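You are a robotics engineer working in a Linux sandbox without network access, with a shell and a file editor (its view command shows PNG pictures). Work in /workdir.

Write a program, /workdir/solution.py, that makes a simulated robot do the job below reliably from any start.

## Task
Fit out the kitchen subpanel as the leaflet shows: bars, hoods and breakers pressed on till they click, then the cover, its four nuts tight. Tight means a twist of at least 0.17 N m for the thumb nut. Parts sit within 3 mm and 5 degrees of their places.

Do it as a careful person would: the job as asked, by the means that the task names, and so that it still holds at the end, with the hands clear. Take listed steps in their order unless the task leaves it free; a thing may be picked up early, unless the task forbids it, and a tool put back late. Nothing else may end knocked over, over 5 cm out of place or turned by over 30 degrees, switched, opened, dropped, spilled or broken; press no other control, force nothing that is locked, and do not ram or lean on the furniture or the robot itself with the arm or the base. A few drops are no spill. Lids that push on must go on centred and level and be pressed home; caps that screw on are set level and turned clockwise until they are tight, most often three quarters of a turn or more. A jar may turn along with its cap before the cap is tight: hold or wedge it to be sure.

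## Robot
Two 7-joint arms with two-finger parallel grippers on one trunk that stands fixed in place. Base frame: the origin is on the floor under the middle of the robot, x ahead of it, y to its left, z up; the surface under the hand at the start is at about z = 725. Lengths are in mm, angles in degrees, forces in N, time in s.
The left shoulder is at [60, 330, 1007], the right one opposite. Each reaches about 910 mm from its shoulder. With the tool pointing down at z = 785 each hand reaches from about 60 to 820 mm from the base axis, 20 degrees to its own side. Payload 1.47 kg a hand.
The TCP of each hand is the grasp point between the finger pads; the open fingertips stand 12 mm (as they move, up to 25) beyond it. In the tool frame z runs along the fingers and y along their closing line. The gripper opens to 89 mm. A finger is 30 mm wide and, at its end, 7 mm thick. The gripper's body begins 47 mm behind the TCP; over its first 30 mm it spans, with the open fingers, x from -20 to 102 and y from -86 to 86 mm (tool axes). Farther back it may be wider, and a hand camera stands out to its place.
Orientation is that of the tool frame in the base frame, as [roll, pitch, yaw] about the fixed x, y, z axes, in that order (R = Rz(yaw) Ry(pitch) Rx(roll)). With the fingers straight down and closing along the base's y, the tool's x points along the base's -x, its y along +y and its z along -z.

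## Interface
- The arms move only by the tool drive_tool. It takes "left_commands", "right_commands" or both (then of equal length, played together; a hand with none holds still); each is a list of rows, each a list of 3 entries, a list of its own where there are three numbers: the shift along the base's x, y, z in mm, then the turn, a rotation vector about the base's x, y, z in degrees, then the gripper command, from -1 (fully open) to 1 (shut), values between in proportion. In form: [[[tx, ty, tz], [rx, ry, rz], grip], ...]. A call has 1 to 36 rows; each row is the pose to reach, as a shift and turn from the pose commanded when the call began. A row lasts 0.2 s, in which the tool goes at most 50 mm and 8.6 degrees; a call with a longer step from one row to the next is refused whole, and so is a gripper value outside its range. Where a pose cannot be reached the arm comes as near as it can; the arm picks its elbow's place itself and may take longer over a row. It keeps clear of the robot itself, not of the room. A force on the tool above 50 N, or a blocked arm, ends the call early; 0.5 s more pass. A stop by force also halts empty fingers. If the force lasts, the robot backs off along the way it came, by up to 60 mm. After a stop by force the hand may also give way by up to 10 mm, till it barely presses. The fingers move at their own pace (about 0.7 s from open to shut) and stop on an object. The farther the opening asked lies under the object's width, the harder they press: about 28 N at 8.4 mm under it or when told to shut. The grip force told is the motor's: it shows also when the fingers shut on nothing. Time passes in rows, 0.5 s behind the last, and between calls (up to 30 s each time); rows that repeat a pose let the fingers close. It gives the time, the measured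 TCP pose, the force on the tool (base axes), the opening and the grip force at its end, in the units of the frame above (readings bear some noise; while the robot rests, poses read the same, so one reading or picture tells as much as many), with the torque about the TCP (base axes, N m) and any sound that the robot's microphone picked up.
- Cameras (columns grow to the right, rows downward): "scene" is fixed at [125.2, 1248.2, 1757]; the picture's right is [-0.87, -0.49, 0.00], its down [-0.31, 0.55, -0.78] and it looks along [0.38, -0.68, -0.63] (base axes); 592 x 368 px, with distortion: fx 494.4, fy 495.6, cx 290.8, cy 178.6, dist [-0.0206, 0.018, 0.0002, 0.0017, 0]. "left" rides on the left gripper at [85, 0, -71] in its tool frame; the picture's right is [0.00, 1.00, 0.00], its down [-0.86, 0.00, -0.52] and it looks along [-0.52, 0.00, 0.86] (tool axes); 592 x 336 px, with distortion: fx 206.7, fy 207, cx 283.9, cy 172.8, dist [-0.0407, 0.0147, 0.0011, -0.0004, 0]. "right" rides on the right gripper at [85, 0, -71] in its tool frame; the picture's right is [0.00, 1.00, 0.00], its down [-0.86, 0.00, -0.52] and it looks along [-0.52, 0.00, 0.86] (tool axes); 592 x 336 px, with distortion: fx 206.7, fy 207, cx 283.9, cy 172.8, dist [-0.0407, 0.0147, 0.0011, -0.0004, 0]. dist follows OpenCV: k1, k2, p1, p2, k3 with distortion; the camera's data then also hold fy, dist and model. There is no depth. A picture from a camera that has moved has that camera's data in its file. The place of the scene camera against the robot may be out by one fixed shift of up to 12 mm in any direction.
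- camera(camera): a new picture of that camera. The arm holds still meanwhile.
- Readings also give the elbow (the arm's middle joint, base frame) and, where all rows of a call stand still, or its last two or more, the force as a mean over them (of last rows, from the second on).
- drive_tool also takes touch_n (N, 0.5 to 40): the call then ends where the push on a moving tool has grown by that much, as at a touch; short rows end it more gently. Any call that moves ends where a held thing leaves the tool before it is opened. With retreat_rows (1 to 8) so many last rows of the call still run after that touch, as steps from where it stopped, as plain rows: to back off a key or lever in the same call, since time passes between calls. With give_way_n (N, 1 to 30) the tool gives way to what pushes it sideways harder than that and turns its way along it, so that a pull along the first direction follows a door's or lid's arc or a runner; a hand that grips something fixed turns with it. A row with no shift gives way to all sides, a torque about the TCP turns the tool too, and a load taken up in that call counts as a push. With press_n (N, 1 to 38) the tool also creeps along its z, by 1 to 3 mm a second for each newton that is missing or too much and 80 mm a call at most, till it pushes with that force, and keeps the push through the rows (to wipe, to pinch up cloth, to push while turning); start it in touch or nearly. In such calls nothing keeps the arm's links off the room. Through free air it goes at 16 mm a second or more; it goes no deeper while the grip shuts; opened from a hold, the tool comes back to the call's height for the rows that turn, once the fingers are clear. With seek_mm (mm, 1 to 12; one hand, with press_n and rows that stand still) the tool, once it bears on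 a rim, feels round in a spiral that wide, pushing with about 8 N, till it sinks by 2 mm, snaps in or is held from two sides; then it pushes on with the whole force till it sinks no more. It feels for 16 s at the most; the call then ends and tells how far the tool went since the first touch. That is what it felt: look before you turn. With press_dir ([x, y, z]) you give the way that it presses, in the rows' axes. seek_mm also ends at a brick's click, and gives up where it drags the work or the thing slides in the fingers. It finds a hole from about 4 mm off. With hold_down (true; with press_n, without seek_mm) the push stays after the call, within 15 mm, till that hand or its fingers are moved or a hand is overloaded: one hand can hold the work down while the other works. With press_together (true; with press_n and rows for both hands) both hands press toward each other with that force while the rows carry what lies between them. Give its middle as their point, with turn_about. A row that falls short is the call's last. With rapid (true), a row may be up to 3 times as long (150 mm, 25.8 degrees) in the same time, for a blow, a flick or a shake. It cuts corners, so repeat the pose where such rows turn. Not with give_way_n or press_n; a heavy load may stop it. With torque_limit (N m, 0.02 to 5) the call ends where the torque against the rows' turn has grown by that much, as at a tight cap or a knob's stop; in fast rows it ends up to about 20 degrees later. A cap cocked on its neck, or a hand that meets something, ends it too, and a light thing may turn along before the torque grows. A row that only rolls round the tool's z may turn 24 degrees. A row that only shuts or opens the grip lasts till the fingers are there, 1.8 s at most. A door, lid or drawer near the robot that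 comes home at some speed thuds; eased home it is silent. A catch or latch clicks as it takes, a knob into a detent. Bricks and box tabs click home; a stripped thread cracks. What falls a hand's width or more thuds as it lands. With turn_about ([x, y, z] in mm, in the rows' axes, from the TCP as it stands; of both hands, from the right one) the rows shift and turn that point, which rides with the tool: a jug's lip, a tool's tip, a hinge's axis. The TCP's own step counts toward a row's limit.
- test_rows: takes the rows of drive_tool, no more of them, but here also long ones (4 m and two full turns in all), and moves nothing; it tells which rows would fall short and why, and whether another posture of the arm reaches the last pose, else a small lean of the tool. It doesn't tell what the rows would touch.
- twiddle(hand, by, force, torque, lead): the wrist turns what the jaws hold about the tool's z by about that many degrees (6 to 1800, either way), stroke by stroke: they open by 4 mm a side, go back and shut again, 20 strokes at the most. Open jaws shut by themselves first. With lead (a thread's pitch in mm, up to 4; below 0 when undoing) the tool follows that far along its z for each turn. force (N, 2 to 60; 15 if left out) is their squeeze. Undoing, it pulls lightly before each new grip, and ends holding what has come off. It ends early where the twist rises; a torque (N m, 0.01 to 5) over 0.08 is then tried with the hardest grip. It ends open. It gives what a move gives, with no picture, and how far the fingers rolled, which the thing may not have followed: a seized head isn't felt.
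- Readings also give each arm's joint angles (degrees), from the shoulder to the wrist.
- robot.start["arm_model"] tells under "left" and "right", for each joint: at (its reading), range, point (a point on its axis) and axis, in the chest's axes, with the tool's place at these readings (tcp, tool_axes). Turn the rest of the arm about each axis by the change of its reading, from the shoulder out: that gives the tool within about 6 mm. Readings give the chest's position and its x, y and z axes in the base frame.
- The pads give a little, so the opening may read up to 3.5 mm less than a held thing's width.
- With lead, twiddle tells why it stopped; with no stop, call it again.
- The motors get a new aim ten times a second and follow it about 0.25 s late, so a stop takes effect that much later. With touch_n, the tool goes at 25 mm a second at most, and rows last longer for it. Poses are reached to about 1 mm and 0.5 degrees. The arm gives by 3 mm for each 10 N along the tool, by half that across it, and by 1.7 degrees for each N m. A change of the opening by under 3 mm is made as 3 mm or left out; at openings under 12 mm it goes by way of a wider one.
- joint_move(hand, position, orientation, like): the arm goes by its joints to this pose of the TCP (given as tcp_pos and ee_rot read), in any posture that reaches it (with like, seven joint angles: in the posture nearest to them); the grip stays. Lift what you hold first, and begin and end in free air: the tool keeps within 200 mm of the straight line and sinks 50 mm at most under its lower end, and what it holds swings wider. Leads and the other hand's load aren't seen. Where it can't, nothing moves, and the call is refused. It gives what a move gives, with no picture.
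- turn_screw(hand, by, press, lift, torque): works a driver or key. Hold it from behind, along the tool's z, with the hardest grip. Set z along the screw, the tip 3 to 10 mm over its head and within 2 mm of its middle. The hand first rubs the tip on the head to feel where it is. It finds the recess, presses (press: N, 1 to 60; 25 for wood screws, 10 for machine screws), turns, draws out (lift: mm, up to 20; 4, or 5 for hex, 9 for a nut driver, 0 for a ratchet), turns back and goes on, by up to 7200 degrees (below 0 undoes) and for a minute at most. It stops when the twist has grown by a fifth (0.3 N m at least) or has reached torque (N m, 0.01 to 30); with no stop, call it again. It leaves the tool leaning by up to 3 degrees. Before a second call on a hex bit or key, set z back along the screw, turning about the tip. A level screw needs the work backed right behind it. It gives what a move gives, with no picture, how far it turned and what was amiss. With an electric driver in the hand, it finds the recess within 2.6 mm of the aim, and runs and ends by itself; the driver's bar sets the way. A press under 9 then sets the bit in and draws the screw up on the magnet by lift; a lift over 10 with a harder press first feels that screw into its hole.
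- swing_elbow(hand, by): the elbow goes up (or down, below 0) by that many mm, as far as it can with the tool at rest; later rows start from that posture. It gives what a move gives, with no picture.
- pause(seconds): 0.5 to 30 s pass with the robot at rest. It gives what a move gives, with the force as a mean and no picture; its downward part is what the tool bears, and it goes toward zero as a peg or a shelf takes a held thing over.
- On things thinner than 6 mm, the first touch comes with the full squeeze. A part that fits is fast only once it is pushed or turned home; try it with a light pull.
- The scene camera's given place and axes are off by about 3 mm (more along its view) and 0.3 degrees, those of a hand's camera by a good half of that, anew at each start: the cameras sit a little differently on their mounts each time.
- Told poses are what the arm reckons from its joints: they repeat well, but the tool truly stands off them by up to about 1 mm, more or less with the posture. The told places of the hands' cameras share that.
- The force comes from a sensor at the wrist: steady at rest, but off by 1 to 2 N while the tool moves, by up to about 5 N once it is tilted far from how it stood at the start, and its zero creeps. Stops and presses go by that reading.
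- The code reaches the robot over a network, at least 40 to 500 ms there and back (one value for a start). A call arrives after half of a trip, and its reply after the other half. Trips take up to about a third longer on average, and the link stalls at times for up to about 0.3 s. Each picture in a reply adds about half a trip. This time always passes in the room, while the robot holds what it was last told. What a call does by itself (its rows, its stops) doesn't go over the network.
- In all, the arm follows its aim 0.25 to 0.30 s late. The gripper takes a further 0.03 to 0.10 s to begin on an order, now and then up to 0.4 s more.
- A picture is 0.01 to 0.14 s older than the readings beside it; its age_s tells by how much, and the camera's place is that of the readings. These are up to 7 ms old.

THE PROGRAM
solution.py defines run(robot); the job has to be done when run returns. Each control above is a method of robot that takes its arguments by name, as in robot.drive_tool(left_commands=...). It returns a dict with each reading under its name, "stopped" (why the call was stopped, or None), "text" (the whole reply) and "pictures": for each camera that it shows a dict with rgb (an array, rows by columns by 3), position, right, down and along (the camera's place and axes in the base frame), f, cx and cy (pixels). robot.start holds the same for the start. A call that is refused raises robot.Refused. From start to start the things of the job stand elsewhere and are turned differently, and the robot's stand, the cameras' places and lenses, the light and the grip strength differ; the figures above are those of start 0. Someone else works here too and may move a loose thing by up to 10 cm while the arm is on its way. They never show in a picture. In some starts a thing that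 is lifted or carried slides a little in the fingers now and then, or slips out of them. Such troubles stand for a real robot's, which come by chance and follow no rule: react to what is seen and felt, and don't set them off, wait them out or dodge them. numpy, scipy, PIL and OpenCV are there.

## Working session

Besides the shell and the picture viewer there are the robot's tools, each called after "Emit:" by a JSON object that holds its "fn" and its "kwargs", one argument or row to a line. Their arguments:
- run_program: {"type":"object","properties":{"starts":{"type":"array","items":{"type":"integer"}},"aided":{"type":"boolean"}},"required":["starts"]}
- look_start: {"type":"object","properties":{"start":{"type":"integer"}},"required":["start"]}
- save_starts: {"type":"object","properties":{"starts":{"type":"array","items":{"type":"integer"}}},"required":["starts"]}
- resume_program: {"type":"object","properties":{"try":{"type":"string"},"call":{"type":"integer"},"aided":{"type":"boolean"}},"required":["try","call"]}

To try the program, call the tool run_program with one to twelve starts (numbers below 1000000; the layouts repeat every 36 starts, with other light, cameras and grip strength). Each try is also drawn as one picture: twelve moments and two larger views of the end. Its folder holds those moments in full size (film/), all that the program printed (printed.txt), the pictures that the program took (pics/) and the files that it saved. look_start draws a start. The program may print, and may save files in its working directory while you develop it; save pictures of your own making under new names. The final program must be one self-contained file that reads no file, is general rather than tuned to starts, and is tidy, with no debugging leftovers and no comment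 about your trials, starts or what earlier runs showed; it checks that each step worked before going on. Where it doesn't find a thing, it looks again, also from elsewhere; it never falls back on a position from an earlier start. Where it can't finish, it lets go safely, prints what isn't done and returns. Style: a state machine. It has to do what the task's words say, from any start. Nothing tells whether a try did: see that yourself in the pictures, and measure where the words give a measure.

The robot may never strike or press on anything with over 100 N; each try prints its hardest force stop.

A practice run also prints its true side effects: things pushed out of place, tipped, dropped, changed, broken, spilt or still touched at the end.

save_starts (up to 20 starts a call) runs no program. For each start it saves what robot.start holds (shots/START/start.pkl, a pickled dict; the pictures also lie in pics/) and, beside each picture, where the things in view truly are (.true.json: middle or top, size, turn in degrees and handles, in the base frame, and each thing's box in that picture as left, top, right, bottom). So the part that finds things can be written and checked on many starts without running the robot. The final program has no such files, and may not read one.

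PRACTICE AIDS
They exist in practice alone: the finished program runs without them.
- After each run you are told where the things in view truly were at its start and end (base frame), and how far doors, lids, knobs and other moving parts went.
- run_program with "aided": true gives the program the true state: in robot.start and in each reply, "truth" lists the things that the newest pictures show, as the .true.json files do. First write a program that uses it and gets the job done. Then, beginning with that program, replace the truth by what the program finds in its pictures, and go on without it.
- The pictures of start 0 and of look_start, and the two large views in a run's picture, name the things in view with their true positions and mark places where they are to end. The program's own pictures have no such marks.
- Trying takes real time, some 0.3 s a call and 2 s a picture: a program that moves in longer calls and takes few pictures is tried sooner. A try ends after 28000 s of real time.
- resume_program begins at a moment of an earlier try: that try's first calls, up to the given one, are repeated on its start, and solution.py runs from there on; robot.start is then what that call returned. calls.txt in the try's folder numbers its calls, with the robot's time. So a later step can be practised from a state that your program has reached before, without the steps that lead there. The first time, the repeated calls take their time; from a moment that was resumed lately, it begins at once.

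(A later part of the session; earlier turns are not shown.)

```bash
cd /workdir && cat src/p6.py
```

```text
# ---------------------------------------------------------------- the job

VIEWPOINTS = [
    {"right": [(415, -330), (665, -330), (665, -80), (415, -80)],
     "left": [(415, 660), (665, 660), (665, 420), (665, 170), (415, 170), (415, 420)]},
    {"right": [(540, -420), (740, -200), (540, -200), (540, 40)], "left": [(540, 540), (740, 300), (540, 300)]},
]
# How far a held part may be off along and about the tool's axes, and the moves to compare first.
TAKEN = (3, 0.5, 0.5, 0.2, 0.3, 0.2), grid(steps(5, 1), [0], [0], [0], [0], [0])
CARRIED = (0.6, 0.5, 4, 0.2, 1.5, 0.2), grid([0], [0], np.arange(-3, 13), [0], steps(9, 1.5), [0])
OFFERED = (2, 2, 2, 0.5, 1.5, 0.5), grid(steps(3, 1), steps(3, 1), steps(3, 1), [0], [0], [0])
THREAD = 6
SEATED = 5
TWIST = 0.28
MOST_SETBACKS = 9
MOST_PLANS = 25


class Job:
    """The state machine: each state is a method that does its step and returns the next state."""

    def __init__(self, robot):
        self.refusal = robot.Refused
        readings = dict(robot.start)
        self.hands = [Hand(robot, name, readings) for name in HANDS]
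        self.hands[0].other, self.hands[1].other = reversed(self.hands)
        self.panel, self.leaflet = Thing(ENCLOSURE), Thing(LEAFLET)
        self.loose = [Thing(shape) for step in STEPS for shape, _ in step]
        self.steps = [list(step) for step in STEPS]
        self.area = self.plan = self.lost = None
        self.failures, self.misses, self.blocked, self.stops, self.snapped = [], [], [], [], []
        self.setbacks = self.plans = self.awaited = 0
        self.outdated = False

    def run(self):
        state = self.survey
        while state:
            state = self.step(state)

    def step(self, state):
        try:
            return state()
        except (Setback, self.refusal) as trouble:
            print(f"Setback in {state.__name__}: {trouble}")
            self.setbacks += 1
            if state in (self.give_up, self.finish):
                return None
            return self.recover if self.setbacks <= MOST_SETBACKS else self.give_up

    @property
    def things(self):
        return [self.panel, self.leaflet, *self.loose]

    @property
    def missing(self):
        return [thing for thing in self.things if thing.pose is None]

    @property
    def holder(self):
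        return next((hand for hand in self.hands if hand.load), None)

    @property
    def popped(self):
        """How many of the pressed-on parts are out of their catches, going by the clicks and pops that were heard."""
        return max(len(self.snapped) - sum(hand.clicks for hand in self.hands), 0)

    # ---- moving and looking

    def travel(self, hand, goal):
        obstacles = boxes_of([self.leaflet]) + hand.other.body.at(hand.other.pose)
        hand.follow(hand.route(hand.pose, goal, obstacles), 25 if hand.load else 40)
        if hand.load and not hand.holds(hand.grasp.width):
            raise Setback(f"the {hand.load.shape.name} slipped out")

    def park(self, hand):
        if norm(hand.pose[:3, 3] - hand.home[:3, 3]) > 20:
            self.travel(hand, hand.home)
        if (np.abs(hand.reading("joint angles")).take([0, 2]) > (100, 30)).any():
            hand.unwind()

    def hover(self, hand, tool):
        """Brings the hand over a pose, clear of everything on the bench."""
        self.park(hand.other)
        self.travel(hand, raised(tool, max(CARRY_HEIGHT - hand.body.lowest(tool), 0)))

    def descend(self, hand, tool):
        """Lines the hand up over a pose and lowers it; gives the height left where something was in the way."""
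        lined_up = raised(tool, max(hand.pose[2, 3] - tool[2, 3] - 3, 0))
        touched = hand.feel(lined_up, tool)
        return hand.pose[2, 3] - tool[2, 3] if touched else 0.0

    def rise(self, hand):
        height = CARRY_HEIGHT - hand.body.lowest(hand.pose)
        if height > 1:
            hand.move(raised(hand.pose, height))

    def work_loose(self, hand):
        """Lifts a load gently from among other things, trying the freest ways first; tells whether it came."""
        ways = 70 * unit(grid(steps(1, 0.5), steps(1, 0.5), [1.2]))
        paths = shift(np.linspace(ways / 12, ways, 12)) @ hand.pose
        gaps = hand.body.gap(paths, Planner(self).obstacles(hand.load), 4).reshape(12, -1)
        ways = ways[np.argsort(-gaps.min(0) - gaps.mean(0) - ways[:, 2] / 8)]
        hand.sag = MOST_SLIDE
        backward = -70 * hand.pose[:3, 2]
        return any(not hand.feel(shift(way) @ hand.pose, force=9) for way in (ways[0], backward, *ways[1:4]))

    def relocate(self, thing, view):
        """Refines the pose of a thing on the bench; tells whether the view shows it about where it was."""
        others = [other for other in self.things if other is not thing]
        tries = level_moves(5, 1, steps(2, 1) * np.degrees(1.5 / thing.shape.radius))
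        pose, met = align(thing.shape, thing.pose, [view], boxes_of(others, "cores"), LYING, tries=tries)
        matcher = Matcher([view], boxes_of(others))
        gain, seen, _ = matcher.score(thing.shape, pose[None], [view])[:, 0]
        if met < 0.3 or gain < -0.1 * seen:
            return False
        thing.pose = matcher.right_way_round(thing.shape, thing.shape.settled(pose), [view], 100)
        return True

    def measure_grasp(self, hand, view, freedom):
        """Measures how the load sits in the fingers: off their middle when just taken, or slid down when carried."""
        part, tool = hand.load, hand.pose
        blockers = boxes_of([self.panel], "cores") if freedom is TAKEN else Boxes()
        if blockers.hide(view.eye, apply(part.pose, part.shape.edges[0])).mean() > 0.5:
            return False
        pose, met = align(part.shape, part.pose, [view], blockers, freedom[0], tool[:3, :3], freedom[1])
        turned = not np.allclose(Matcher([view], blockers).right_way_round(part.shape, pose, [view], 200), pose)
        if turned or met < (0.5 if part.shape is NUT else 0.25):
            return False
        hand.hold(part, replace(hand.grasp, pose=inverse(pose) @ tool))
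        return True

    def check_grasp(self, hand, view):
        if not self.measure_grasp(hand, view, CARRIED):
            raise Setback(f"the {hand.load.shape.name} doesn't sit in the fingers as it should")

    def check_panel(self, view):
        if not self.relocate(self.panel, view):
            raise Setback("the enclosure is not where it was")

    def look_over_bench(self, viewpoints):
        views = []
        for hand in self.hands[::-1]:
            self.park(hand.other)
            hand.aim_fingers(FULLY_OPEN)
            shots = []
            for x, y in viewpoints[hand.name]:
                self.travel(hand, upright_tool((x, y, 945), 0, 31))
                shots.append(hand.shoot())
            if hand.wood is None:
                hand.offset = np.median([OpenFingers.camera_offset(picture, tool) for picture, tool, _ in shots], 0)
                red, _, blue = np.transpose([hand.view(*shot).bench + 5 for shot in shots])
                hand.wood = np.median(np.log(red / blue))
            views += [hand.view(*shot) for shot in shots]
        return views

    def look_closely(self, place):
        """Views from six points over a place."""
        views = []
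        eyes = apply(place, [(-100, -45, 0), (0, -45, 0), (100, -45, 0), (100, 45, 0), (0, 45, 0), (-100, 45, 0)])
        hand = min(self.hands, key=lambda hand: norm(eyes - hand.shoulder, axis=1).max())
        self.park(hand.other)
        hand.aim_fingers(FULLY_OPEN)
        for eye in eyes:
            outward = (eye - hand.shoulder) * (X + Y)
            at = hand.shoulder * (X + Y) + unit(outward) * np.clip(norm(outward) - 50, 340, EASY_REACH - 15) + 885 * Z
            self.travel(hand, upright_tool(at, heading(outward), 8))
            views.append(hand.look())
        return views

    def fingertips_on(self, shape, seat, side):
        """The tool's pose with its fingertips on a part in its seat."""
        top, opening = shape.push
        return self.panel.pose @ shift(seat) @ upright_tool((0, 0, top + fingertip(opening)), side)

    def press_home(self, hand, tool, clicks):
        """Presses with the fingertips, unless the part stands proud of its seat; tells whether it did."""
        hand.feel(raised(tool, 25), raised(tool, -3))
        while hand.pose[2, 3] > tool[2, 3] + SEATED:
            if not hand.sinks(8):
                return False
        hand.press(47, clicks)
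        return True

    def ways_on(self):
        """Plans for the next move, from the most careful on. A part that can't be taken as usual counts as astray."""
        for graze in (0, 2):
            yield Planner(self, graze).next_move(self.steps)
        wanted = [thing for thing in self.loose if thing.pose is not None and thing.shape in dict(self.steps[0])]
        stuck = [thing for thing in self.loose if thing.astray] or wanted
        for thing in stuck:
            thing.astray = True
        for graze in (2, 4):
            yield Planner(self, graze).next_move(self.steps)
        yield Planner(self).shove(stuck)
        for graze in (0, 4):
            yield Planner(self, graze).drag(stuck)

    # ---- states

    def survey(self):
        """Looks over the bench with both hands, and again from elsewhere while anything is missing."""
        views, last_pose = [], self.panel.pose
        for hand in self.hands:
            hand.unwind()
        for viewpoints in VIEWPOINTS:
            views += self.look_over_bench(viewpoints)
            for thing in self.panel, *self.loose:
                thing.pose, thing.astray = None, False
            detect([self.panel], [], views)
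            if self.panel.pose is None:
                self.panel.pose = last_pose
            detect(self.missing, [self.panel, self.leaflet], views)
            if not self.missing:
                break
        if self.panel.pose is None or self.leaflet.pose is None:
            raise Setback("not found: " + ", ".join(thing.shape.name for thing in self.missing))
        if self.area is None:
            corners = boxes_of([self.panel, *self.loose]).corners().reshape(-1, 3)[:, :2]
            self.area = np.array([corners.min(0), corners.max(0)])
        self.blocked, self.outdated = [], False
        return self.search if self.missing else self.choose

    def search(self):
        """Looks for a part that has fallen into the enclosure, or onto other things near where it was lost."""
        lost = self.lost or self.panel
        thing = max(self.missing, key=lambda thing: (thing.shape is lost.shape, thing.shape.radius))
        known = [other for other in self.things if other.pose is not None]
        best = 0.35
        for place in self.panel.pose, shift([*lost.middle[:2], BENCH]):
            backdrops = [Backdrop(view, known) for view in self.look_closely(place)]
            merit, pose = find_stray(thing.shape, backdrops, boxes_of(known), place, self.misses)
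            if merit > best:
                best, thing.pose, thing.astray = merit, pose, True
            if best > 0.8:
                break
        return self.choose

    def choose(self):
        """Plans the next move: a part toward its seat, or the enclosure into reach."""
        if not self.steps:
            return self.finish
        if self.outdated:
            return self.survey
        for hand in self.hands:
            self.park(hand)
        if self.popped:
            return self.press_again
        self.plans += 1
        if self.plans > MOST_PLANS:
            return self.give_up
        self.plan = next(filter(None, self.ways_on()), None)
        if not self.plan:
            self.misses = []
            raise Setback(f"no way to go on with the {self.steps[0][0][0].name}")
        return self.fish if self.plan.thing.astray else self.pick

    def pick(self):
        plan = self.plan
        hand, thing, width = plan.hand, plan.thing, plan.grasp.width
        thing.pose = plan.pose
        if plan.seat:
            plan.goal = inverse(self.panel.pose) @ plan.goal
        if plan.seat and thing.shape is COVER:
            hand.aim_fingers(width + PLAY)
            self.hover(hand, self.panel.pose @ plan.goal @ plan.grasp.pose)
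            self.check_panel(hand.look())
        hand.aim_fingers(width + PLAY if width else 0)
        self.hover(hand, thing.pose @ plan.grasp.pose)
        if not self.relocate(thing, hand.look()):
            raise Setback(f"the {thing.shape.name} is not where it was")
        if norm(thing.middle - apply(plan.pose, thing.shape.middle)) > 7 or thing.pose[:3, 1] @ plan.pose[:3, 1] < 0:
            return self.choose
        tool = thing.pose @ plan.grasp.pose
        self.failures.append((hand, tool))
        if self.descend(hand, tool) > 3:
            raise Setback(f"something is in the way at the {thing.shape.name}")
        if not width:
            return self.drag
        hand.set_fingers(0)
        if not hand.holds(width):
            hand.set_fingers(width + PLAY)
            raise Setback(f"the fingers missed the {thing.shape.name}")
        self.failures.pop()
        off_aim = (inverse(tool) @ hand.pose)[:3, 3] * (X + Z)
        hand.hold(thing, replace(plan.grasp, pose=plan.grasp.pose @ shift(off_aim)))
        if thing is self.panel:
            return self.pull
        self.measure_grasp(hand, hand.look(), TAKEN)
        return self.put_down if not plan.seat else self.insert if plan.site is None else self.hand_over

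    def fish(self):
        """Takes a stray part as it comes between the fingers, and lifts it gently in case it is caught."""
        plan = self.plan
        hand, thing, width = plan.hand, plan.thing, plan.grasp.width
        tool, self.outdated = thing.pose @ plan.grasp.pose, True
        self.failures.append((hand, tool))
        hand.aim_fingers(width + PLAY if width else 0)
        self.hover(hand, backed(tool, 70))
        touched = hand.feel(backed(tool, 70), tool)
        if norm(hand.pose[:3, 3] - tool[:3, 3]) > 12:
            hand.move(backed(tool, 70))
            raise Setback(f"something is in the way at the fallen {thing.shape.name}")
        if not width:
            return self.drag
        if touched:
            hand.bear(4, 3)
        hand.set_fingers(0)
        hand.stay(4, give_way_n=1)
        tool, opening = hand.pose, hand.reading("opening")
        hand.hold(thing, Grasp(inverse(thing.pose) @ tool, opening + 1))
        if opening < 6 or not self.work_loose(hand):
            hand.feel(tool)
            hand.let_go(6)
            hand.move(backed(tool, 70))
            self.misses.append(apply(plan.pose, thing.shape.middle))
            raise Setback(f"the fallen {thing.shape.name} doesn't come out")
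        return self.put_down

    def drag(self):
        plan, hand = self.plan, self.plan.hand
        if not hand.feel(raised(hand.pose, -22)):
            raise Setback(f"the fingertips missed the {plan.thing.shape.name}")
        goal = shift((plan.goal - plan.pose)[:3, 3]) @ hand.pose
        hand.drive(subdivided([hand.pose, goal], 4), press_n=8, press_dir=[0, 0, -1])
        hand.move(backed(hand.pose, 40))
        self.rise(hand)
        return self.survey

    def pull(self):
        hand = self.holder
        goal = shift((self.plan.goal - self.plan.pose)[:3, 3]) @ hand.pose
        hand.drive(subdivided([hand.pose, goal], 4.8), touch_n=30)
        hand.stay(4, give_way_n=1)
        hand.let_go()
        self.rise(hand)
        self.check_panel(hand.look())
        return self.choose

    def hand_over(self):
        plan, giver = self.plan, self.holder
        taker, part, width = giver.other, giver.load, plan.second.width
        self.travel(giver, plan.site @ giver.grasp.pose)
        self.check_grasp(giver, giver.look())
        taker.aim_fingers(width + PLAY)
        self.travel(taker, backed(part.pose @ plan.second.pose, 130))
        taker.move(backed(part.pose @ plan.second.pose, 60))
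        try:
            spread, tries = OFFERED
            pose, met = align(part.shape, part.pose, [taker.look()], Boxes(), spread, giver.pose[:3, :3], tries)
            if met < 0.25:
                raise Setback(f"the {part.shape.name} is not seen in the other hand")
            tool = pose @ plan.second.pose
            if taker.feel(backed(tool, 52), tool):
                raise Setback("the hands touched")
            taker.set_fingers(0)
            if not taker.holds(width):
                raise Setback(f"the fingers missed the {part.shape.name}")
        except Setback:
            taker.set_fingers(width + PLAY)
            taker.move(backed(taker.pose, 70))
            raise
        giver.let_go()
        taker.hold(part, plan.second)
        self.measure_grasp(taker, taker.look(), TAKEN)
        giver.move(backed(giver.pose, 110))
        return self.insert

    def put_down(self):
        hand = self.holder
        part, goal = hand.load, self.plan.goal
        self.hover(hand, goal @ hand.grasp.pose)
        seen = not part.astray and self.measure_grasp(hand, hand.look(), CARRIED)
        if self.descend(hand, raised(goal @ hand.grasp.pose, -8 if seen else -MOST_SLIDE)) > 18 and seen:
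            self.blocked.append(part.middle)
            raise Setback(f"something lies where the {part.shape.name} was to go")
        hand.let_go()
        part.pose = part.shape.settled(part.pose)
        self.stops.append(part.middle)
        self.outdated |= not (seen and np.allclose(goal[2], self.plan.pose[2], atol=0.5))
        self.rise(hand)
        return self.choose

    def insert(self):
        """Lowers the held part into its seat, feeling round for it where it catches."""
        hand, goal = self.holder, self.plan.goal
        part = hand.load
        heights = np.arange(4, 90, 2)
        near = part.shape.boxes.gap(raised(goal, heights), self.panel.shape.boxes, 4) < 3.5
        entry = heights[near].max(initial=4) + 4
        crowded = gripper(hand.grasp.width).gap(goal @ hand.grasp.pose, self.panel.shape.boxes)[0] < 0.5
        end, slack = (THREAD, 3.3) if part.shape is NUT else (DROP * crowded, SEATED)

        def tool(height):
            return raised(self.panel.pose @ goal @ hand.grasp.pose, height)

        def height():
            return (inverse(self.panel.pose) @ part.pose)[2, 3] - goal[2, 3]

        def seated():
            return height() < end + slack and part.pose[2, 2] > np.cos(np.radians(6))

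        def sight():
            view = hand.look()
            self.check_grasp(hand, view)
            if part.shape is not COVER:
                self.check_panel(view)

        self.hover(hand, tool(0))
        self.awaited = hand.clicks + 1
        sight()
        if self.descend(hand, tool(entry)):
            raise Setback(f"something is in the way of the {part.shape.name}")
        for _ in range(5):
            sight()
            self.descend(hand, tool(end if crowded else end - 2.5))
            while not seated() and hand.sinks(6):
                pass
            if not seated() and not crowded:
                hand.bear(10, seek_mm=4)
                if part.shape is NUT:
                    self.check_grasp(hand, hand.look())
            if seated():
                return {NUT: self.screw, COVER: self.lay}.get(part.shape, self.push if crowded else self.press)
            hand.move(raised(hand.pose, entry - height()))
        raise Setback(f"the {part.shape.name} doesn't go into its seat")

    def press(self):
        hand = self.holder
        hand.press(38, self.awaited)
        return self.push if hand.clicks < self.awaited else self.leave

    def push(self):
        """Presses the part home with the fingertips."""
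        hand, shape = self.holder, self.holder.load.shape
        turn = heading((inverse(self.panel.pose) @ hand.pose)[:3, 0])
        tool = self.fingertips_on(shape, self.plan.seat, 90 * round(turn / 90))
        hand.let_go(10)
        hand.move(raised(hand.pose, 25))
        hand.aim_fingers(shape.push[1])
        hand.move(raised(tool, 28))
        if not self.press_home(hand, tool, self.awaited):
            raise Setback(f"the {shape.name} doesn't go into its seat")
        return self.leave

    def press_again(self):
        """Presses the fitted parts once more, the latest first, until the one that popped out has clicked."""
        for shape, seat in self.snapped[::-1]:
            if self.popped:
                hand, side = min(itertools.product(self.hands, (0, 180)),
                                 key=lambda way: way[0].strain(self.fingertips_on(shape, seat, way[1])))
                hand.aim_fingers(shape.push[1])
                self.hover(hand, raised(self.fingertips_on(shape, seat, side), 28))
                self.check_panel(hand.look())
                self.press_home(hand, self.fingertips_on(shape, seat, side), hand.clicks + 1)
                self.rise(hand)
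        if self.popped:
            print("Not sure that every part has clicked home.")
            self.hands[0].clicks += self.popped
        return self.choose

    def lay(self):
        """Makes sure that the cover lies flat, with all four studs through it."""
        hand = self.holder
        hand.bear(8)
        self.check_grasp(hand, hand.look())
        hand.ease()
        holes = np.c_[STUDS, np.zeros(4)]
        if (apply(hand.load.pose, holes) - apply(self.panel.pose @ self.plan.goal, holes))[:, 2].max() > 7:
            raise Setback("the cover hangs on a stud")
        if self.popped:
            raise Setback("a part popped out under the cover")
        return self.leave

    def screw(self):
        """Runs the nut down its stud until the twist tells that it is tight."""
        hand, turned, stopped = self.holder, 0, None
        at = apply(self.panel.pose, self.plan.seat) + (THREAD + 3.5 + fingertip(hand.grasp.width)) * Z
        hand.let_go()
        hand.move(upright_tool(at, heading(hand.pose[:3, 0])))
        for _ in range(4):
            if not stopped and turned < 540 * THREAD:
                reply = hand.call("twiddle", hand=hand.name, by=1800, lead=1.0, torque=TWIST)
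                turned, stopped = turned + abs(reply["fingers rolled"]), reply["stopped"]
        hand.aim_fingers(hand.reading("opening"))
        if "torque" not in str(stopped) or turned < 180 * THREAD:
            raise Setback(f"the nut isn't tight after {turned:.0f} degrees: {stopped}")
        return self.leave

    def leave(self):
        plan = self.plan
        hand = plan.hand if plan.site is None else plan.hand.other
        if hand.load:
            hand.let_go()
        self.rise(hand)
        self.loose.remove(plan.thing)
        self.panel.shape = self.panel.shape.joined(plan.thing.shape, plan.seat)
        self.steps[0].remove((plan.thing.shape, plan.seat))
        self.snapped = self.snapped + [(plan.thing.shape, plan.seat)] if plan.thing.shape.push else []
        self.steps = [step for step in self.steps if step]
        self.setbacks, self.plans, self.stops = 0, 0, []
        return self.choose

    def recover(self):
        """Withdraws the hands and puts down what they hold, so that the bench can be surveyed again."""
        self.outdated = True
        for hand in self.hands:
            if hand.load:
                hand.set_fingers(0)
                hand.sag = MOST_SLIDE
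                if hand.load is self.panel or hand.reading("opening") < 4:
                    self.lost = replace(hand.load)
                    hand.let_go()
                elif not hand.holds(hand.grasp.width):
                    hand.load.astray, hand.grasp = True, replace(hand.grasp, width=hand.reading("opening") + 1)
            self.rise(hand)
        hand = self.holder
        if not hand:
            return self.survey
        self.park(hand.other)
        self.plan = Planner(self).set_aside([hand.load], self.hands, held_by=hand)
        if not self.plan:
            raise Setback(f"no place to put the {hand.load.shape.name} down")
        return self.put_down

    def give_up(self):
        print("Not done:", ", ".join(shape.name for step in self.steps for shape, _ in step))
        hand = self.holder
        if hand:
            hand.feel(raised(hand.pose, BENCH - 3 - hand.sag - hand.body.lowest(hand.pose)))
            hand.let_go()
        return self.finish

    def finish(self):
        for hand in self.hands:
            self.park(hand)
        if not self.steps:
            print("The subpanel is fitted out.")
        return None


def run(robot):
    Job(robot).run()
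```

```bash
cd /workdir && cat src/p3.py
```

```text
# ---------------------------------------------------------------- seeing

CELL = 3.0
CELLS = np.stack(np.meshgrid(*[np.arange(*span, CELL) for span in WORK_AREA.T], BENCH, indexing="ij"), -1)[:, :, 0]
IN_REACH = np.hypot(CELLS[..., 0] - 60, np.abs(CELLS[..., 1]) - 330) < 900
LYING = (5, 5, 1, 0.05, 0.05, 5)
CAMERA_PLAY = (2, 2, 1, 0.05, 0.05, 0.05)


def sample(image, pixels):
    pixels = np.ascontiguousarray(pixels, np.float32)
    return cv2.remap(image, pixels, None, cv2.INTER_LINEAR)


class View:
    """One picture, freed of distortion. `wood` is the bench's warmth of colour in this camera, if known."""

    def __init__(self, picture, offset, hands, wood=None):
        lens = np.array([[picture["f"], 0, picture["cx"]], [0, picture["fy"], picture["cy"]], [0, 0, 1]])
        axes = Rotation.from_matrix(np.array([picture["right"], picture["down"], picture["along"]]).T).as_matrix()
        self.size = picture["rgb"].shape[1::-1]
        maps = cv2.initUndistortRectifyMap(lens, np.array(picture["dist"]), None, lens, self.size, cv2.CV_32FC1)
        rgb = cv2.remap(picture["rgb"].astype(np.float32), *maps, cv2.INTER_CUBIC, borderMode=cv2.BORDER_REPLICATE)
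        self.rgb = cv2.GaussianBlur(np.maximum(rgb, 0), (0, 0), 0.7)
        self.eye = np.array(picture["position"]) + offset
        self.matrix = lens @ np.c_[axes.T, -axes.T @ self.eye]
        self.hands, self.wood = hands, wood

    def project(self, points):
        """Pixels of the points; those behind the camera land outside the picture."""
        homogeneous = points @ self.matrix[:, :3].T + self.matrix[:, 3]
        depth = homogeneous[..., 2:]
        return np.where(depth > 5, homogeneous[..., :2] / np.maximum(depth, 5), -1e3)

    def shows(self, points, border=6):
        pixels = self.project(points)
        return ((pixels > border) & (pixels < np.subtract(self.size, border))).all(-1)

    def free_of(self, boxes):
        """A mask of the pixels that neither these boxes nor the hands cover."""
        mask = np.ones(self.size[::-1], np.float32)
        for corners in (boxes.grown(1) + self.hands).corners():
            points = np.linspace(corners[:, None], corners[None], 5).reshape(-1, 3)
            points = points[points @ self.matrix[2, :3] + self.matrix[2, 3] > 20]
            if len(points) > 2:
                cv2.fillConvexPoly(mask, cv2.convexHull(self.project(points).round().astype(np.int32)), 0)
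        return mask

    @cached_property
    def bench(self):
        """The colour of the bench, which sets the white balance and the exposure."""
        points = grid(np.arange(430, 950, 6), np.arange(-380, 720, 6), [BENCH])
        rgb = sample(self.rgb, self.project(points[self.shows(points)])[None, :30000])[0] + 5
        warmth = np.log(rgb[:, 0] / rgb[:, 2])
        wood = np.percentile(warmth, 80) if self.wood is None else self.wood
        return np.median(rgb[np.argsort(np.abs(warmth - wood))[:max(50, (np.abs(warmth - wood) < 0.12).sum())]], 0) - 5

    @cached_property
    def colours(self):
        """For each of COLOURS, how well each pixel fits it, from -1 to 1."""
        red, light, blue = np.log(self.rgb / self.bench + 0.04).transpose(2, 0, 1)
        red, blue = red - light, blue - light
        cool, tinted = blue - red, ramp(red, -0.3, -0.45)
        dull = ramp(cool, 0.12, 0.32) * (1 - tinted)
        gold = ramp(blue, -0.12, -0.28) * ramp(red, -0.22, -0.1) * ramp(red, 0.45, 0.3)
        vivid = ramp(blue - 0.3 * light, -0.45, -0.7)
        fits = dict(black=ramp(light, -0.3, -0.55) * ramp(cool, 0.0, 0.2) * (1 - tinted),
                    grey=dull * ramp(light, -0.8, -0.45), dull=dull, metal=np.maximum(dull, ramp(light, 0.05, 0.25)),
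                    green=ramp(red, -0.14, -0.3) * ramp(blue + 0.3 * red, 0.2, 0.05) * ramp(blue - red / 2, -0.12, 0.0),
                    yellow=gold * (0.55 + 0.45 * vivid), brass=gold * (1 - 0.45 * vivid),
                    blue=ramp(cool, 0.55, 0.8) * ramp(blue, 0.3, 0.45),
                    red=ramp(red, 0.1, 0.35) * ramp(light, -0.1, -0.35),
                    wood=ramp(np.abs(cool + 0.02), 0.25, 0.15) * ramp(red, -0.2, -0.12))
        return 2 * np.stack([fits[colour] for colour in COLOURS]).astype(np.float32) - 1

    @cached_property
    def slopes(self):
        """The structure tensor of the picture, and a gain that evens out dark and light."""
        dx, dy = (cv2.Sobel(self.rgb, cv2.CV_32F, *order) / 8 for order in ((1, 0), (0, 1)))
        gain = 7 / np.sqrt(cv2.GaussianBlur(self.rgb.mean(2), (0, 0), 2) + 12)
        return np.stack([(dx * dx).sum(2), 2 * (dx * dy).sum(2), (dy * dy).sum(2), gain], -1)

    def contrast(self, pixels, normals):
        """Strength of the picture's edges across the normals at pixels[..., n, :], and the gain there."""
        xx, xy, yy, gain = np.moveaxis(sample(self.slopes, pixels), -1, 0)
        x, y = normals.T.astype(np.float32)
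        return np.sqrt(np.maximum(xx * x * x + xy * x * y + yy * y * y, 0)), gain


def varied(pose, pivot, axes, moves):
    """The pose after each of the moves: a shift along the axes and a turn about them through the pivot."""
    return frame(moves[..., 3:] @ axes.T, pivot + moves[..., :3] @ axes.T) @ shift(-pivot) @ pose


def level_moves(reach, step, angles):
    return grid(steps(reach, step), steps(reach, step), [0], [0], [0], angles)


class Matcher:
    """Finds poses in which a shape covers pixels of its own colours, leaving out what other things cover."""

    def __init__(self, views, others):
        self.views, self.others, self.masks = views, others, {}

    def free(self, view):
        if view not in self.masks:
            self.masks[view] = np.pad(view.free_of(self.others)[1:-1, 1:-1], 1)
        return self.masks[view]

    def best_views(self, point, most=4):
        views = [view for view in self.views
                 if view.shows(point, -20) and not view.hands.hide(view.eye, point[None])[0]]
        return sorted(views, key=lambda view: norm(view.eye - point))[:most] or self.views[-1:]

    def score(self, shape, poses, views):
        """For each pose: the area that fits less the area that doesn't, the area seen, and the whole area."""
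        points, normals, colours, areas = shape.skin
        total = np.zeros((3, len(poses)))
        points4 = np.c_[points, np.ones(len(points), np.float32)].T
        for view in views:
            width, height = view.size
            eyes = np.einsum("nji,nj->ni", poses[:, :3, :3], view.eye - poses[:, :3, 3]).astype(np.float32)
            facing = np.maximum(eyes @ normals.T - (normals * points).sum(1), 0)
            facing /= np.sqrt((eyes ** 2).sum(1)[:, None] - 2 * eyes @ points.T + (points ** 2).sum(1))
            weights = facing * areas[((eyes - shape.middle) @ Shape.DIRECTIONS.T).argmax(1)]
            u, v, depth = ((view.matrix @ poses).astype(np.float32) @ points4).swapaxes(0, 1)
            u, v = np.clip(u / np.maximum(depth, 5), 0, width), np.clip(v / np.maximum(depth, 5), 0, height - 1)
            seen = weights * cv2.remap(self.free(view), u, v, cv2.INTER_LINEAR)
            fits = cv2.remap(view.colours.reshape(-1, width), u, v + colours * height, cv2.INTER_LINEAR)
            total += (seen * fits).sum(1), seen.sum(1), weights.sum(1)
        return total / len(views)

    def climb(self, shape, pose, views, step):
        for _ in range(12):
            moves = level_moves(step, step, steps(1, 1) * np.degrees(step / max(shape.radius, 25)))
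            poses = varied(pose, apply(pose, shape.middle), np.eye(3), moves)
            best = self.score(shape, poses, views)[0].argmax()
            pose, step = poses[best], step if moves[best].any() else step / 2
            if step < 0.7:
                break
        return pose

    def guesses(self, shape, spot, views):
        """For each way of lying, the poses near a spot that fit the colours best."""
        step = max(shape.radius / 9, 3)
        for number, rest in enumerate(shape.rests):
            angles = np.arange(0, 360 / (1 if number else shape.symmetry), 15)
            poses = frame(np.multiply.outer(angles, Z), np.append(spot[:2], 0)) @ rest
            poses = (shift(level_moves(step, step, [0])[:, None, :3]) @ poses).reshape(-1, 4, 4)
            gains = self.score(shape, poses, views)[0]
            first = poses[gains.argmax()]
            unlike = norm(turn_of(poses @ inverse(first)), axis=1) > 100
            yield self.climb(shape, first, views, step)
            if unlike.any():
                yield self.climb(shape, poses[unlike][gains[unlike].argmax()], views, step)

    def recognise(self, shape, spot):
        """The pose near a spot that fits colours and edges best, with its merit; (0, None) if none does."""
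        views = self.best_views(np.append(spot[:2], BENCH + 15))
        poses = np.array(list(self.guesses(shape, spot, views)))
        gain, seen, whole = self.score(shape, poses, views)
        share, best = (gain + seen) / 2 / np.maximum(seen, 0.4 * whole), (0, None)
        promise = np.sqrt(whole) * (share - min(shape.match, 0.65 if shape is NUT else 0.35))
        blockers = self.others.grown(-0.5)
        for k in np.flatnonzero((share > shape.match) & (promise > 0.65 * promise.max())):
            tries = level_moves(9, 1.5, steps(1, 1)) if shape.large else None
            pose, met = align(shape, poses[k], views, blockers, LYING, tries=tries)
            if met > 0.2 and not shape.large:
                singly = [align(shape, pose, [view], blockers, CAMERA_PLAY)[1] for view in views]
                met = 0.3 * met + 0.7 * np.mean(singly)
            merit = promise[k] * met * (np.exp(2 * self.shading(pose, views)) if shape is HOOD else 1)
            if merit > best[0] and (met > 0.4 or shape is LEAFLET):
                best = merit, self.right_way_round(shape, shape.settled(pose), views)
        return best

    def right_way_round(self, shape, pose, views, doubt=0.0):
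        """A breaker's outline is the same from both ends: the colours of its controls tell which is which."""
        if shape not in BREAKERS:
            return pose
        poses = pose @ spin([0, 180])
        return poses[(self.score(shape, poses, views)[0] - (0, doubt)).argmax()]

    @staticmethod
    def shading(pose, views):
        """How well a hood in this pose has its open end dark and its other faces bright."""
        outward = np.r_[-np.eye(3)[::-1], np.eye(3)]
        faces, normals = apply(pose, HOOD.middle + outward * HOOD.bounds.halves), outward @ pose[:3, :3].T
        fit = weight = 0
        for view in views:
            light = sample(view.rgb[..., 1], view.project(np.r_[faces, apply(pose, HOOD.skin[0] * 0.85 + Z)])[None])[0]
            darkness = 0.45 + 0.2 * normals[:, 2] - light[:6] / (np.percentile(light, 90) + 1)
            facing = ramp((unit(view.eye - faces) * normals).sum(1), 0.2, 0.6) * view.shows(faces)
            facing *= 0.15 + normals[:, 2]
            fit += facing @ (np.clip(darkness, -0.15, 0.15) * np.where(outward[:, 2] < 0, 1, -1))
            weight += facing.sum()
        return fit / (weight + 0.3)

    def plan_view(self, colour, height):
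        """A map of the work area, seen from above: how much of each cell at that height has the colour."""
        fits = seen = 0
        for view in self.views:
            points = CELLS + height * Z
            steepness = ramp(norm(points - view.eye, axis=2) / (view.eye[2] - BENCH), 2.4, 1.2)
            weights = sample(self.free(view), view.project(points)) * steepness
            fits += weights * sample(view.colours[COLOURS.index(colour)], view.project(points))
            seen += weights
        return (fits + seen) / (2 * seen + 0.2)

    @cached_property
    def on_bench(self):
        return (self.plan_view("wood", 0) > 0.5).mean(0) > 0.1

    def spots(self, shape, count):
        """Places on the bench where the shape's main colour gathers."""
        fits = self.plan_view(shape.colour, min(2 * shape.bounds.halves.min(), 25))
        fits *= self.on_bench & (IN_REACH | (shape is LEAFLET))
        blur = shape.radius / 3 / CELL
        fits = cv2.GaussianBlur(fits, (0, 0), blur) - cv2.GaussianBlur(fits, (0, 0), 4 * blur) * (not shape.large)
        spots = []
        while len(spots) < count and fits.max() > 0.02:
            spots.append(CELLS.reshape(-1, 3)[fits.argmax()])
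            fits[norm(CELLS - spots[-1], axis=2) < max(shape.radius * 0.8, 20)] = 0
        return spots


def align(model, pose, views, blockers, spread, axes=np.eye(3), tries=None):
    """Lays a model's edges on those in the views; gives the pose and the share of edges that were met.

    spread: how far the pose may be off, along and about the axes; tries: moves to compare first.
    """
    pivot, move, start, share = apply(pose, model.middle), np.zeros(6), pose, 0.0

    def visible(pose):
        points, directions = model.edges
        points, directions = apply(pose, points), directions @ pose[:3, :3].T
        for view in views:
            along = view.project(points + directions) - view.project(points)
            index = np.flatnonzero(view.shows(points) & (norm(along, axis=1) > 0.25))
            index = index[~(blockers + view.hands + model.cores.at(pose)).hide(view.eye, points[index])]
            if len(index):
                yield view, index, along[index, ::-1] * (1, -1) / norm(along[index], axis=1)[:, None]

    if tries is not None:
        poses, merit = varied(pose, pivot, axes, tries), np.zeros(len(tries))
        for view, index, normals in visible(pose):
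            points = model.edges[0][index] @ poses[:, :3, :3].swapaxes(1, 2) + poses[:, None, :3, 3]
            contrast = np.multiply(*view.contrast(view.project(points), normals))
            merit += (contrast / (contrast + 5)).sum(1)
        best = (merit * (1 - 0.02 * norm(tries / spread, axis=1))).argmax()
        move, start = tries[best], poses[best]
    for reach in (3, 2, 1.5, 1.5):
        rows, offsets = [], np.arange(-reach - 0.5, reach + 0.6, 0.5)
        for view, index, normals in visible(start):
            points = apply(start, model.edges[0][index])
            pixels = view.project(points)
            along = normals[:, ::-1] * (1, -1)
            across = pixels + offsets[:, None, None] * normals
            profile, gain = np.mean([view.contrast(across + k * along, normals) for k in (-1, 0, 1)], 0)
            profile *= gain.mean(0)
            before, middle, after = profile[:-2], profile[1:-1], profile[2:]
            ridges = (middle >= before) & (middle > after)
            merit = ridges * np.sqrt(middle) * np.exp(-(offsets[1:-1, None] / reach) ** 2)
            peak = merit.argmax(0), np.arange(len(index))
            bend = np.minimum(before[peak] - 2 * middle[peak] + after[peak], -1e-6)
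            error = offsets[1:-1][peak[0]] + np.clip((before[peak] - after[peak]) / bend, -1, 1) / 4
            pull = np.stack([((view.project(points + axis / 10) - pixels) * normals).sum(1) * 10
                             for axis in np.eye(3)], 1)
            jacobian = np.c_[pull @ axes, np.radians(np.cross(points - apply(start, model.middle), pull) @ axes)]
            rows.append(np.c_[jacobian, error, ramp(middle[peak], 1.5, 8) * (merit[peak] > 0)])
        if not rows:
            return pose, 0.0
        rows, change, prior = np.concatenate(rows), np.zeros(6), 1 / np.square(spread)
        jacobian, error, trust = rows[:, :6], rows[:, 6], rows[:, 7]
        for _ in range(4):
            weights = trust / (1 + ((jacobian @ change - error) / (reach / 4)) ** 2) / 1.5
            change = np.linalg.solve(jacobian.T @ (jacobian * weights[:, None]) + np.diag(prior),
                                     jacobian.T @ (weights * error) - prior * move)
        move = move + change
        start = varied(pose, pivot, axes, move)
        share = np.mean((np.abs(jacobian @ change - error) < 0.7) * ramp(trust, 0, 0.3))
    return start, share


def detect(missing, known, views):
    """Gives a pose to those of the missing things that the views show beside the known ones."""
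    large = sorted((thing for thing in missing if thing.shape.large), key=lambda thing: -thing.shape.match)
    for group in [[thing] for thing in large] + [[thing for thing in missing if thing not in large]]:
        for _ in range(5):
            wanted = [thing for thing in group if thing.pose is None]
            matcher, candidates = Matcher(views, boxes_of(known + missing)), []
            for shape in dict.fromkeys(thing.shape for thing in wanted):
                alike = sum(thing.shape.colour == shape.colour for thing in wanted)
                found = [matcher.recognise(shape, spot) for spot in matcher.spots(shape, alike + 3)]
                candidates += [(merit, shape, pose) for merit, pose in found if merit]
            taken, waiting = [], set()
            for _, shape, pose in sorted(candidates, key=lambda entry: -entry[0]):
                open_ones = [thing for thing in wanted if thing.shape is shape and thing.pose is None]
                if not open_ones or shape in waiting:
                    continue
                gap = shape.boxes.gap(pose, boxes_of(taken))[0]
                if gap > 8 and shape.boxes.gap(pose, boxes_of(known + missing))[0] > -8:
                    open_ones[0].pose = pose
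                    taken.append(open_ones[0])
                elif -12 < gap <= 8:
                    waiting.add(shape)
            if not taken:
                break


class Backdrop:
    """What a view shows beyond the known things: their depth, and the colours and edges that they don't explain."""

    def __init__(self, view, things):
        self.view = view
        self.rays = grid(*map(np.arange, view.size[::-1]), [1])[:, [1, 0, 2]].reshape(*view.size[::-1], 3)
        self.rays = self.rays @ inverse(view.matrix[:, :3]).T
        self.depth = ((view.eye[2] - BENCH) / np.maximum(-self.rays[..., 2], 0.05)).astype(np.float32)
        faces, boxes = np.full(self.depth.shape, -1, np.int16), boxes_of(things)
        for k, (pose, half, corners) in enumerate(zip(boxes.poses, boxes.halves, boxes.corners())):
            pixels = np.clip(view.project(corners), 0, view.size).astype(int)
            window = tuple(slice(low, high + 1) for low, high in zip(pixels.min(0), pixels.max(0)))[::-1]
            start, rays = (view.eye - pose[:3, 3]) @ pose[:3, :3], self.rays[window] @ pose[:3, :3] + 1e-9
            enter, leave = (-start - half * np.sign(rays)) / rays, (-start + half * np.sign(rays)) / rays
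            hit = (enter.max(2) < leave.min(2)) & (enter.max(2) < self.depth[window])
            self.depth[window][hit], faces[window][hit] = enter.max(2)[hit], 3 * k + enter.argmax(2)[hit]
        self.depth *= view.free_of(Boxes())
        tints = [colour for thing in things for colour in thing.shape.tints] + [COLOURS.index("wood")]
        tint = np.array(tints)[faces // 3]
        expected = [cv2.dilate((tint == k).astype(np.float32), np.ones((7, 7))) for k in range(len(COLOURS))]
        explained = ramp((expected * (view.colours + 1)).max(0), 0.4, 1.2)
        xx, xy, yy, gain = np.moveaxis(view.slopes, -1, 0)
        strength = ramp(np.sqrt(xx + yy) * gain, 1.5, 6)
        self.colours = np.minimum(view.colours, np.maximum(view.colours, 0) * (1 - explained)).astype(np.float32)
        self.colours[BLACK] -= ramp(np.sqrt(xx + yy) * gain, 5, 10) / 2
        ways = np.stack([xx - yy, xy], -1) / (xx + yy + 1e-3)[..., None]
        edges = ways * (strength * (1 - 0.9 * ramp((ways * self.outlines(faces)).sum(2), 0.3, 0.8)))[..., None]
        self.edges = {blur: cv2.GaussianBlur(edges.astype(np.float32), (0, 0), blur) for blur in (3, 1.5, 0.5)}

    @staticmethod
    def outlines(faces):
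        """The borders between the numbered faces, as vectors at twice their angle."""
        shades = np.random.default_rng(0).random((faces.max() + 2, 3), np.float32)
        painted = cv2.GaussianBlur(shades[faces], (0, 0), 1)
        dx, dy = (cv2.Sobel(painted, cv2.CV_32F, *order) for order in ((1, 0), (0, 1)))
        ways = cv2.GaussianBlur(np.stack([dx * dx - dy * dy, 2 * dx * dy], -1).sum(2), (0, 0), 1.2)
        return ways / (norm(ways, axis=2, keepdims=True) + 0.05)

    def project(self, poses, points):
        """Pixels of the points for each pose, and whether they lie in front of the known things."""
        points = np.c_[points, np.ones(len(points))].T.astype(np.float32)
        u, v, depth = ((self.view.matrix @ poses).astype(np.float32) @ points).swapaxes(0, 1)
        pixels = np.stack([u, v], -1) / np.maximum(depth, 5)[..., None]
        return pixels, (depth > 5) & (cv2.remap(self.depth, pixels, None, cv2.INTER_NEAREST) > depth - 2)

    def sides(self, shape, poses):
        """From where the shape is seen in each pose, and the nearest of its directions."""
        eyes = unit(np.einsum("nji,nj->ni", poses[:, :3, :3], self.view.eye - poses[:, :3, 3]) - shape.middle)
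        return eyes, (eyes @ Shape.DIRECTIONS.T).argmax(1)

    def colours_met(self, shape, poses):
        """How much of the shape's colours the view bears out in each pose."""
        (points, normals, colours, areas), (eyes, sides) = shape.skin, self.sides(shape, poses)
        weights = np.maximum(eyes @ normals.T, 0) * areas[sides]
        pixels, seen = self.project(poses, points)
        pixels[..., 1] += colours * self.view.size[1]
        return (sample(self.colours.reshape(-1, self.view.size[0]), pixels) * seen * weights).sum(1) / weights.sum(1)

    def edges_met(self, shape, poses, blur, stride=2):
        """The same for the shape's edges."""
        points, directions = (part[::stride] for part in shape.edges)
        pixels, seen = self.project(poses, points)
        x, y = np.moveaxis(self.project(poses, points + directions)[0] - pixels, -1, 0)
        found, shown = sample(self.edges[blur], pixels), shape.edges_seen[self.sides(shape, poses)[1], ::stride]
        met = (found[..., 0] * (y * y - x * x) - found[..., 1] * 2 * x * y) / (x * x + y * y + 0.05)
        return (met * seen * shown).sum(1) / shown.sum(1)


def stray_spots(backdrops, colour, size, girth):
    """Points over the bench at which several views show a patch of the colour that no known thing explains."""
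    points, maps = [], [backdrop.colours[colour] for backdrop in backdrops]
    for backdrop, fits in zip(backdrops, maps):
        _, _, stats, centres = cv2.connectedComponentsWithStats(((fits > 0.3) & (backdrop.depth > 0)).astype(np.uint8))
        for u, v in centres[1:][stats[1:, cv2.CC_STAT_AREA] > 8].round().astype(int):
            ray, eye = backdrop.rays[v, u], backdrop.view.eye
            points.append(eye + np.outer((eye[2] - BENCH - np.arange(4, 130, 2)) / max(-ray[2], 0.3), ray))
    points = np.reshape(points, (-1, 3))
    points = points[((points[:, :2] > WORK_AREA[0]) & (points[:, :2] < WORK_AREA[1])).all(1)]
    votes = np.zeros(len(points))
    for backdrop, fits in zip(backdrops, maps) if len(points) else ():
        pixels, seen = backdrop.project(shift(points[:30000]), [0 * Z])
        near = ramp(norm(points - backdrop.view.eye, axis=1), 400, 200)
        votes += near * (sample(cv2.GaussianBlur(np.maximum(fits, -0.3), (0, 0), girth / 2), pixels) * seen)[:, 0]
    spots = []
    while len(spots) < 6 and votes.max(initial=0) > 0.25:
        spots.append(points[votes.argmax()])
        votes[norm(points - spots[-1], axis=1) < max(2 * size, 25)] = 0
    return spots


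def stray_guesses(shape, backdrops, place, random):
    """Yields spots at which a stray part may lie, each with poses to start from.

    A black part may show in the dark enclosure by its edges only, so it is tried all round the place as well.
    """
    def scattered(count, middles, pivot):
        turns = Rotation.random(count, random).as_rotvec(degrees=True) * (0.06 if shape is COVER else 1)
        return frame(turns, middles) @ spin(random.uniform(0, 360, count)) @ shift(-pivot)

    points, _, colours, _ = shape.skin
    colours = np.where(colours == COLOURS.index("metal"), COLOURS.index("grey"), colours)
    for colour in set(colours.astype(int)) - {BLACK}:
        patch = points[colours == colour]
        size = norm(patch.std(0))
        for spot in stray_spots(backdrops, colour, size, np.median(patch.std(0))):
            yield spot, scattered(4000, spot + random.normal(0, size / 4, (4000, 3)), patch.mean(0))
    for spot in apply(place, grid(steps(120, 60), steps(65, 65), [70])) if shape.colour == "black" else ():
        poses = scattered(30000, spot + random.uniform((-35, -35, -55), (35, 35, 10), (30000, 3)), shape.middle)
        votes = sum(backdrop.edges_met(shape, poses, 3, 7) for backdrop in backdrops)
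        yield spot, poses[np.argsort(-votes)[:150]]


def find_stray(shape, backdrops, obstacles, place, misses=()):
    """The likeliest pose of a part that fell onto other things and lies there at any angle, with its merit.

    A pose counts for less if nothing bears it, or if the fingers have tried that place in vain (misses).
    """
    def height(poses):
        return poses[..., 2, :] @ [*shape.middle, 1] - BENCH

    def overlap(poses, slack):
        """A cost for lying inside other things. It is low for a hood, which is hollow."""
        return ramp(shape.boxes.gap(poses, obstacles, 1), -slack, -15) * (0.25 if shape is HOOD else 1)

    def merits(poses, blur):
        flat = poses.reshape(-1, 4, 4)
        merit = sum(backdrop.colours_met(shape, flat) + 2 * backdrop.edges_met(shape, flat, blur)
                    for backdrop in near) / (len(near) + 1) - ramp(shape.bounds.lowest(flat), BENCH, BENCH - 20)
        if blur < 1:
            merit -= overlap(flat, 0) + height(flat) / 60
        return merit.reshape(poses.shape[:-2])

    random, best = np.random.default_rng(0), (0, None)
    stages = [(60, 3, 20), (20, 3, 10)] * (shape is COVER)
    stages += [(100, 3, 5), (40, 1.5, 2.5), (10, 0.5, 1.5), (3, 0.5, 0.8)]
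    for spot, poses in stray_guesses(shape, backdrops, place, random):
        near = [backdrop for backdrop in backdrops if backdrop.project(shift([spot]), [0 * Z])[1].all()]
        near = sorted(near, key=lambda backdrop: norm(backdrop.view.eye - spot))[:5]
        poses = poses[np.argsort(-merits(poses, 3))]
        for count, blur, reach in stages:
            poses = poses[:count]
            for _ in range(5):
                moves = random.normal(0, reach, (len(poses), 1200 // len(poses), 6))
                moves *= np.repeat([0.6, 40 / shape.radius], 3)
                moves[:, 0] = 0
                tries = poses[:, None] @ frame(moves[..., 3:], shape.middle + moves[..., :3]) @ shift(-shape.middle)
                merit = merits(tries, blur)
                poses, merit = tries[np.arange(len(poses)), merit.argmax(1)], merit.max(1)
            merit -= overlap(poses, 3) / 2
            poses, merit = poses[np.argsort(-merit)], merit.max()
        sunk = raised(poses[0], -12)
        afloat = min(shape.boxes.gap(sunk, obstacles)[0], shape.bounds.lowest(sunk) - BENCH)
        merit += height(poses[0]) / 60 - ramp(afloat, -3, 3)
        merit -= 0.2 * sum(norm(apply(poses[0], shape.middle) - miss) < 25 for miss in misses)
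        best = max(best, (merit, poses[0]), key=lambda entry: entry[0])
    return best


class OpenFingers:
    """The outline of the open fingers in the tool frame, which shows where a hand's camera truly sits."""

    LINES = np.array([[(15, 46.3, 10.15), (15, 50.3, 10.15)], [(10, 44.4, 10.15), (-10, 44.4, 10.15)],
                      [(-14.27, 44.4, 4.5), (-14.27, 44.4, -21.5)], [(15, 52.05, 8.5), (15, 52.05, -0.5)],
                      [(15, 52.56, -5.5), (15, 53.11, -20.5)]])
    LINES = np.concatenate([LINES, LINES * (1, -1, 1)])
    WAYS = LINES[:, 1] - LINES[:, 0]
    edges = np.linspace(LINES[:, 0], LINES[:, 1], 8).reshape(-1, 3), np.tile(WAYS / norm(WAYS, axis=1)[:, None], (8, 1))
    middle, cores = np.zeros(3), Boxes()

    @classmethod
    def camera_offset(cls, picture, tool):
        tries = grid(steps(5, 1), steps(4, 1), steps(5, 1), [0], [0], [0])
        view = View(picture, np.zeros(3), Boxes())
        pose, _ = align(cls, tool, [view], Boxes(), (3, 3, 3, 0.01, 0.01, 0.01), tool[:3, :3], tries)
        return (inverse(pose) @ tool)[:3, 3]
```

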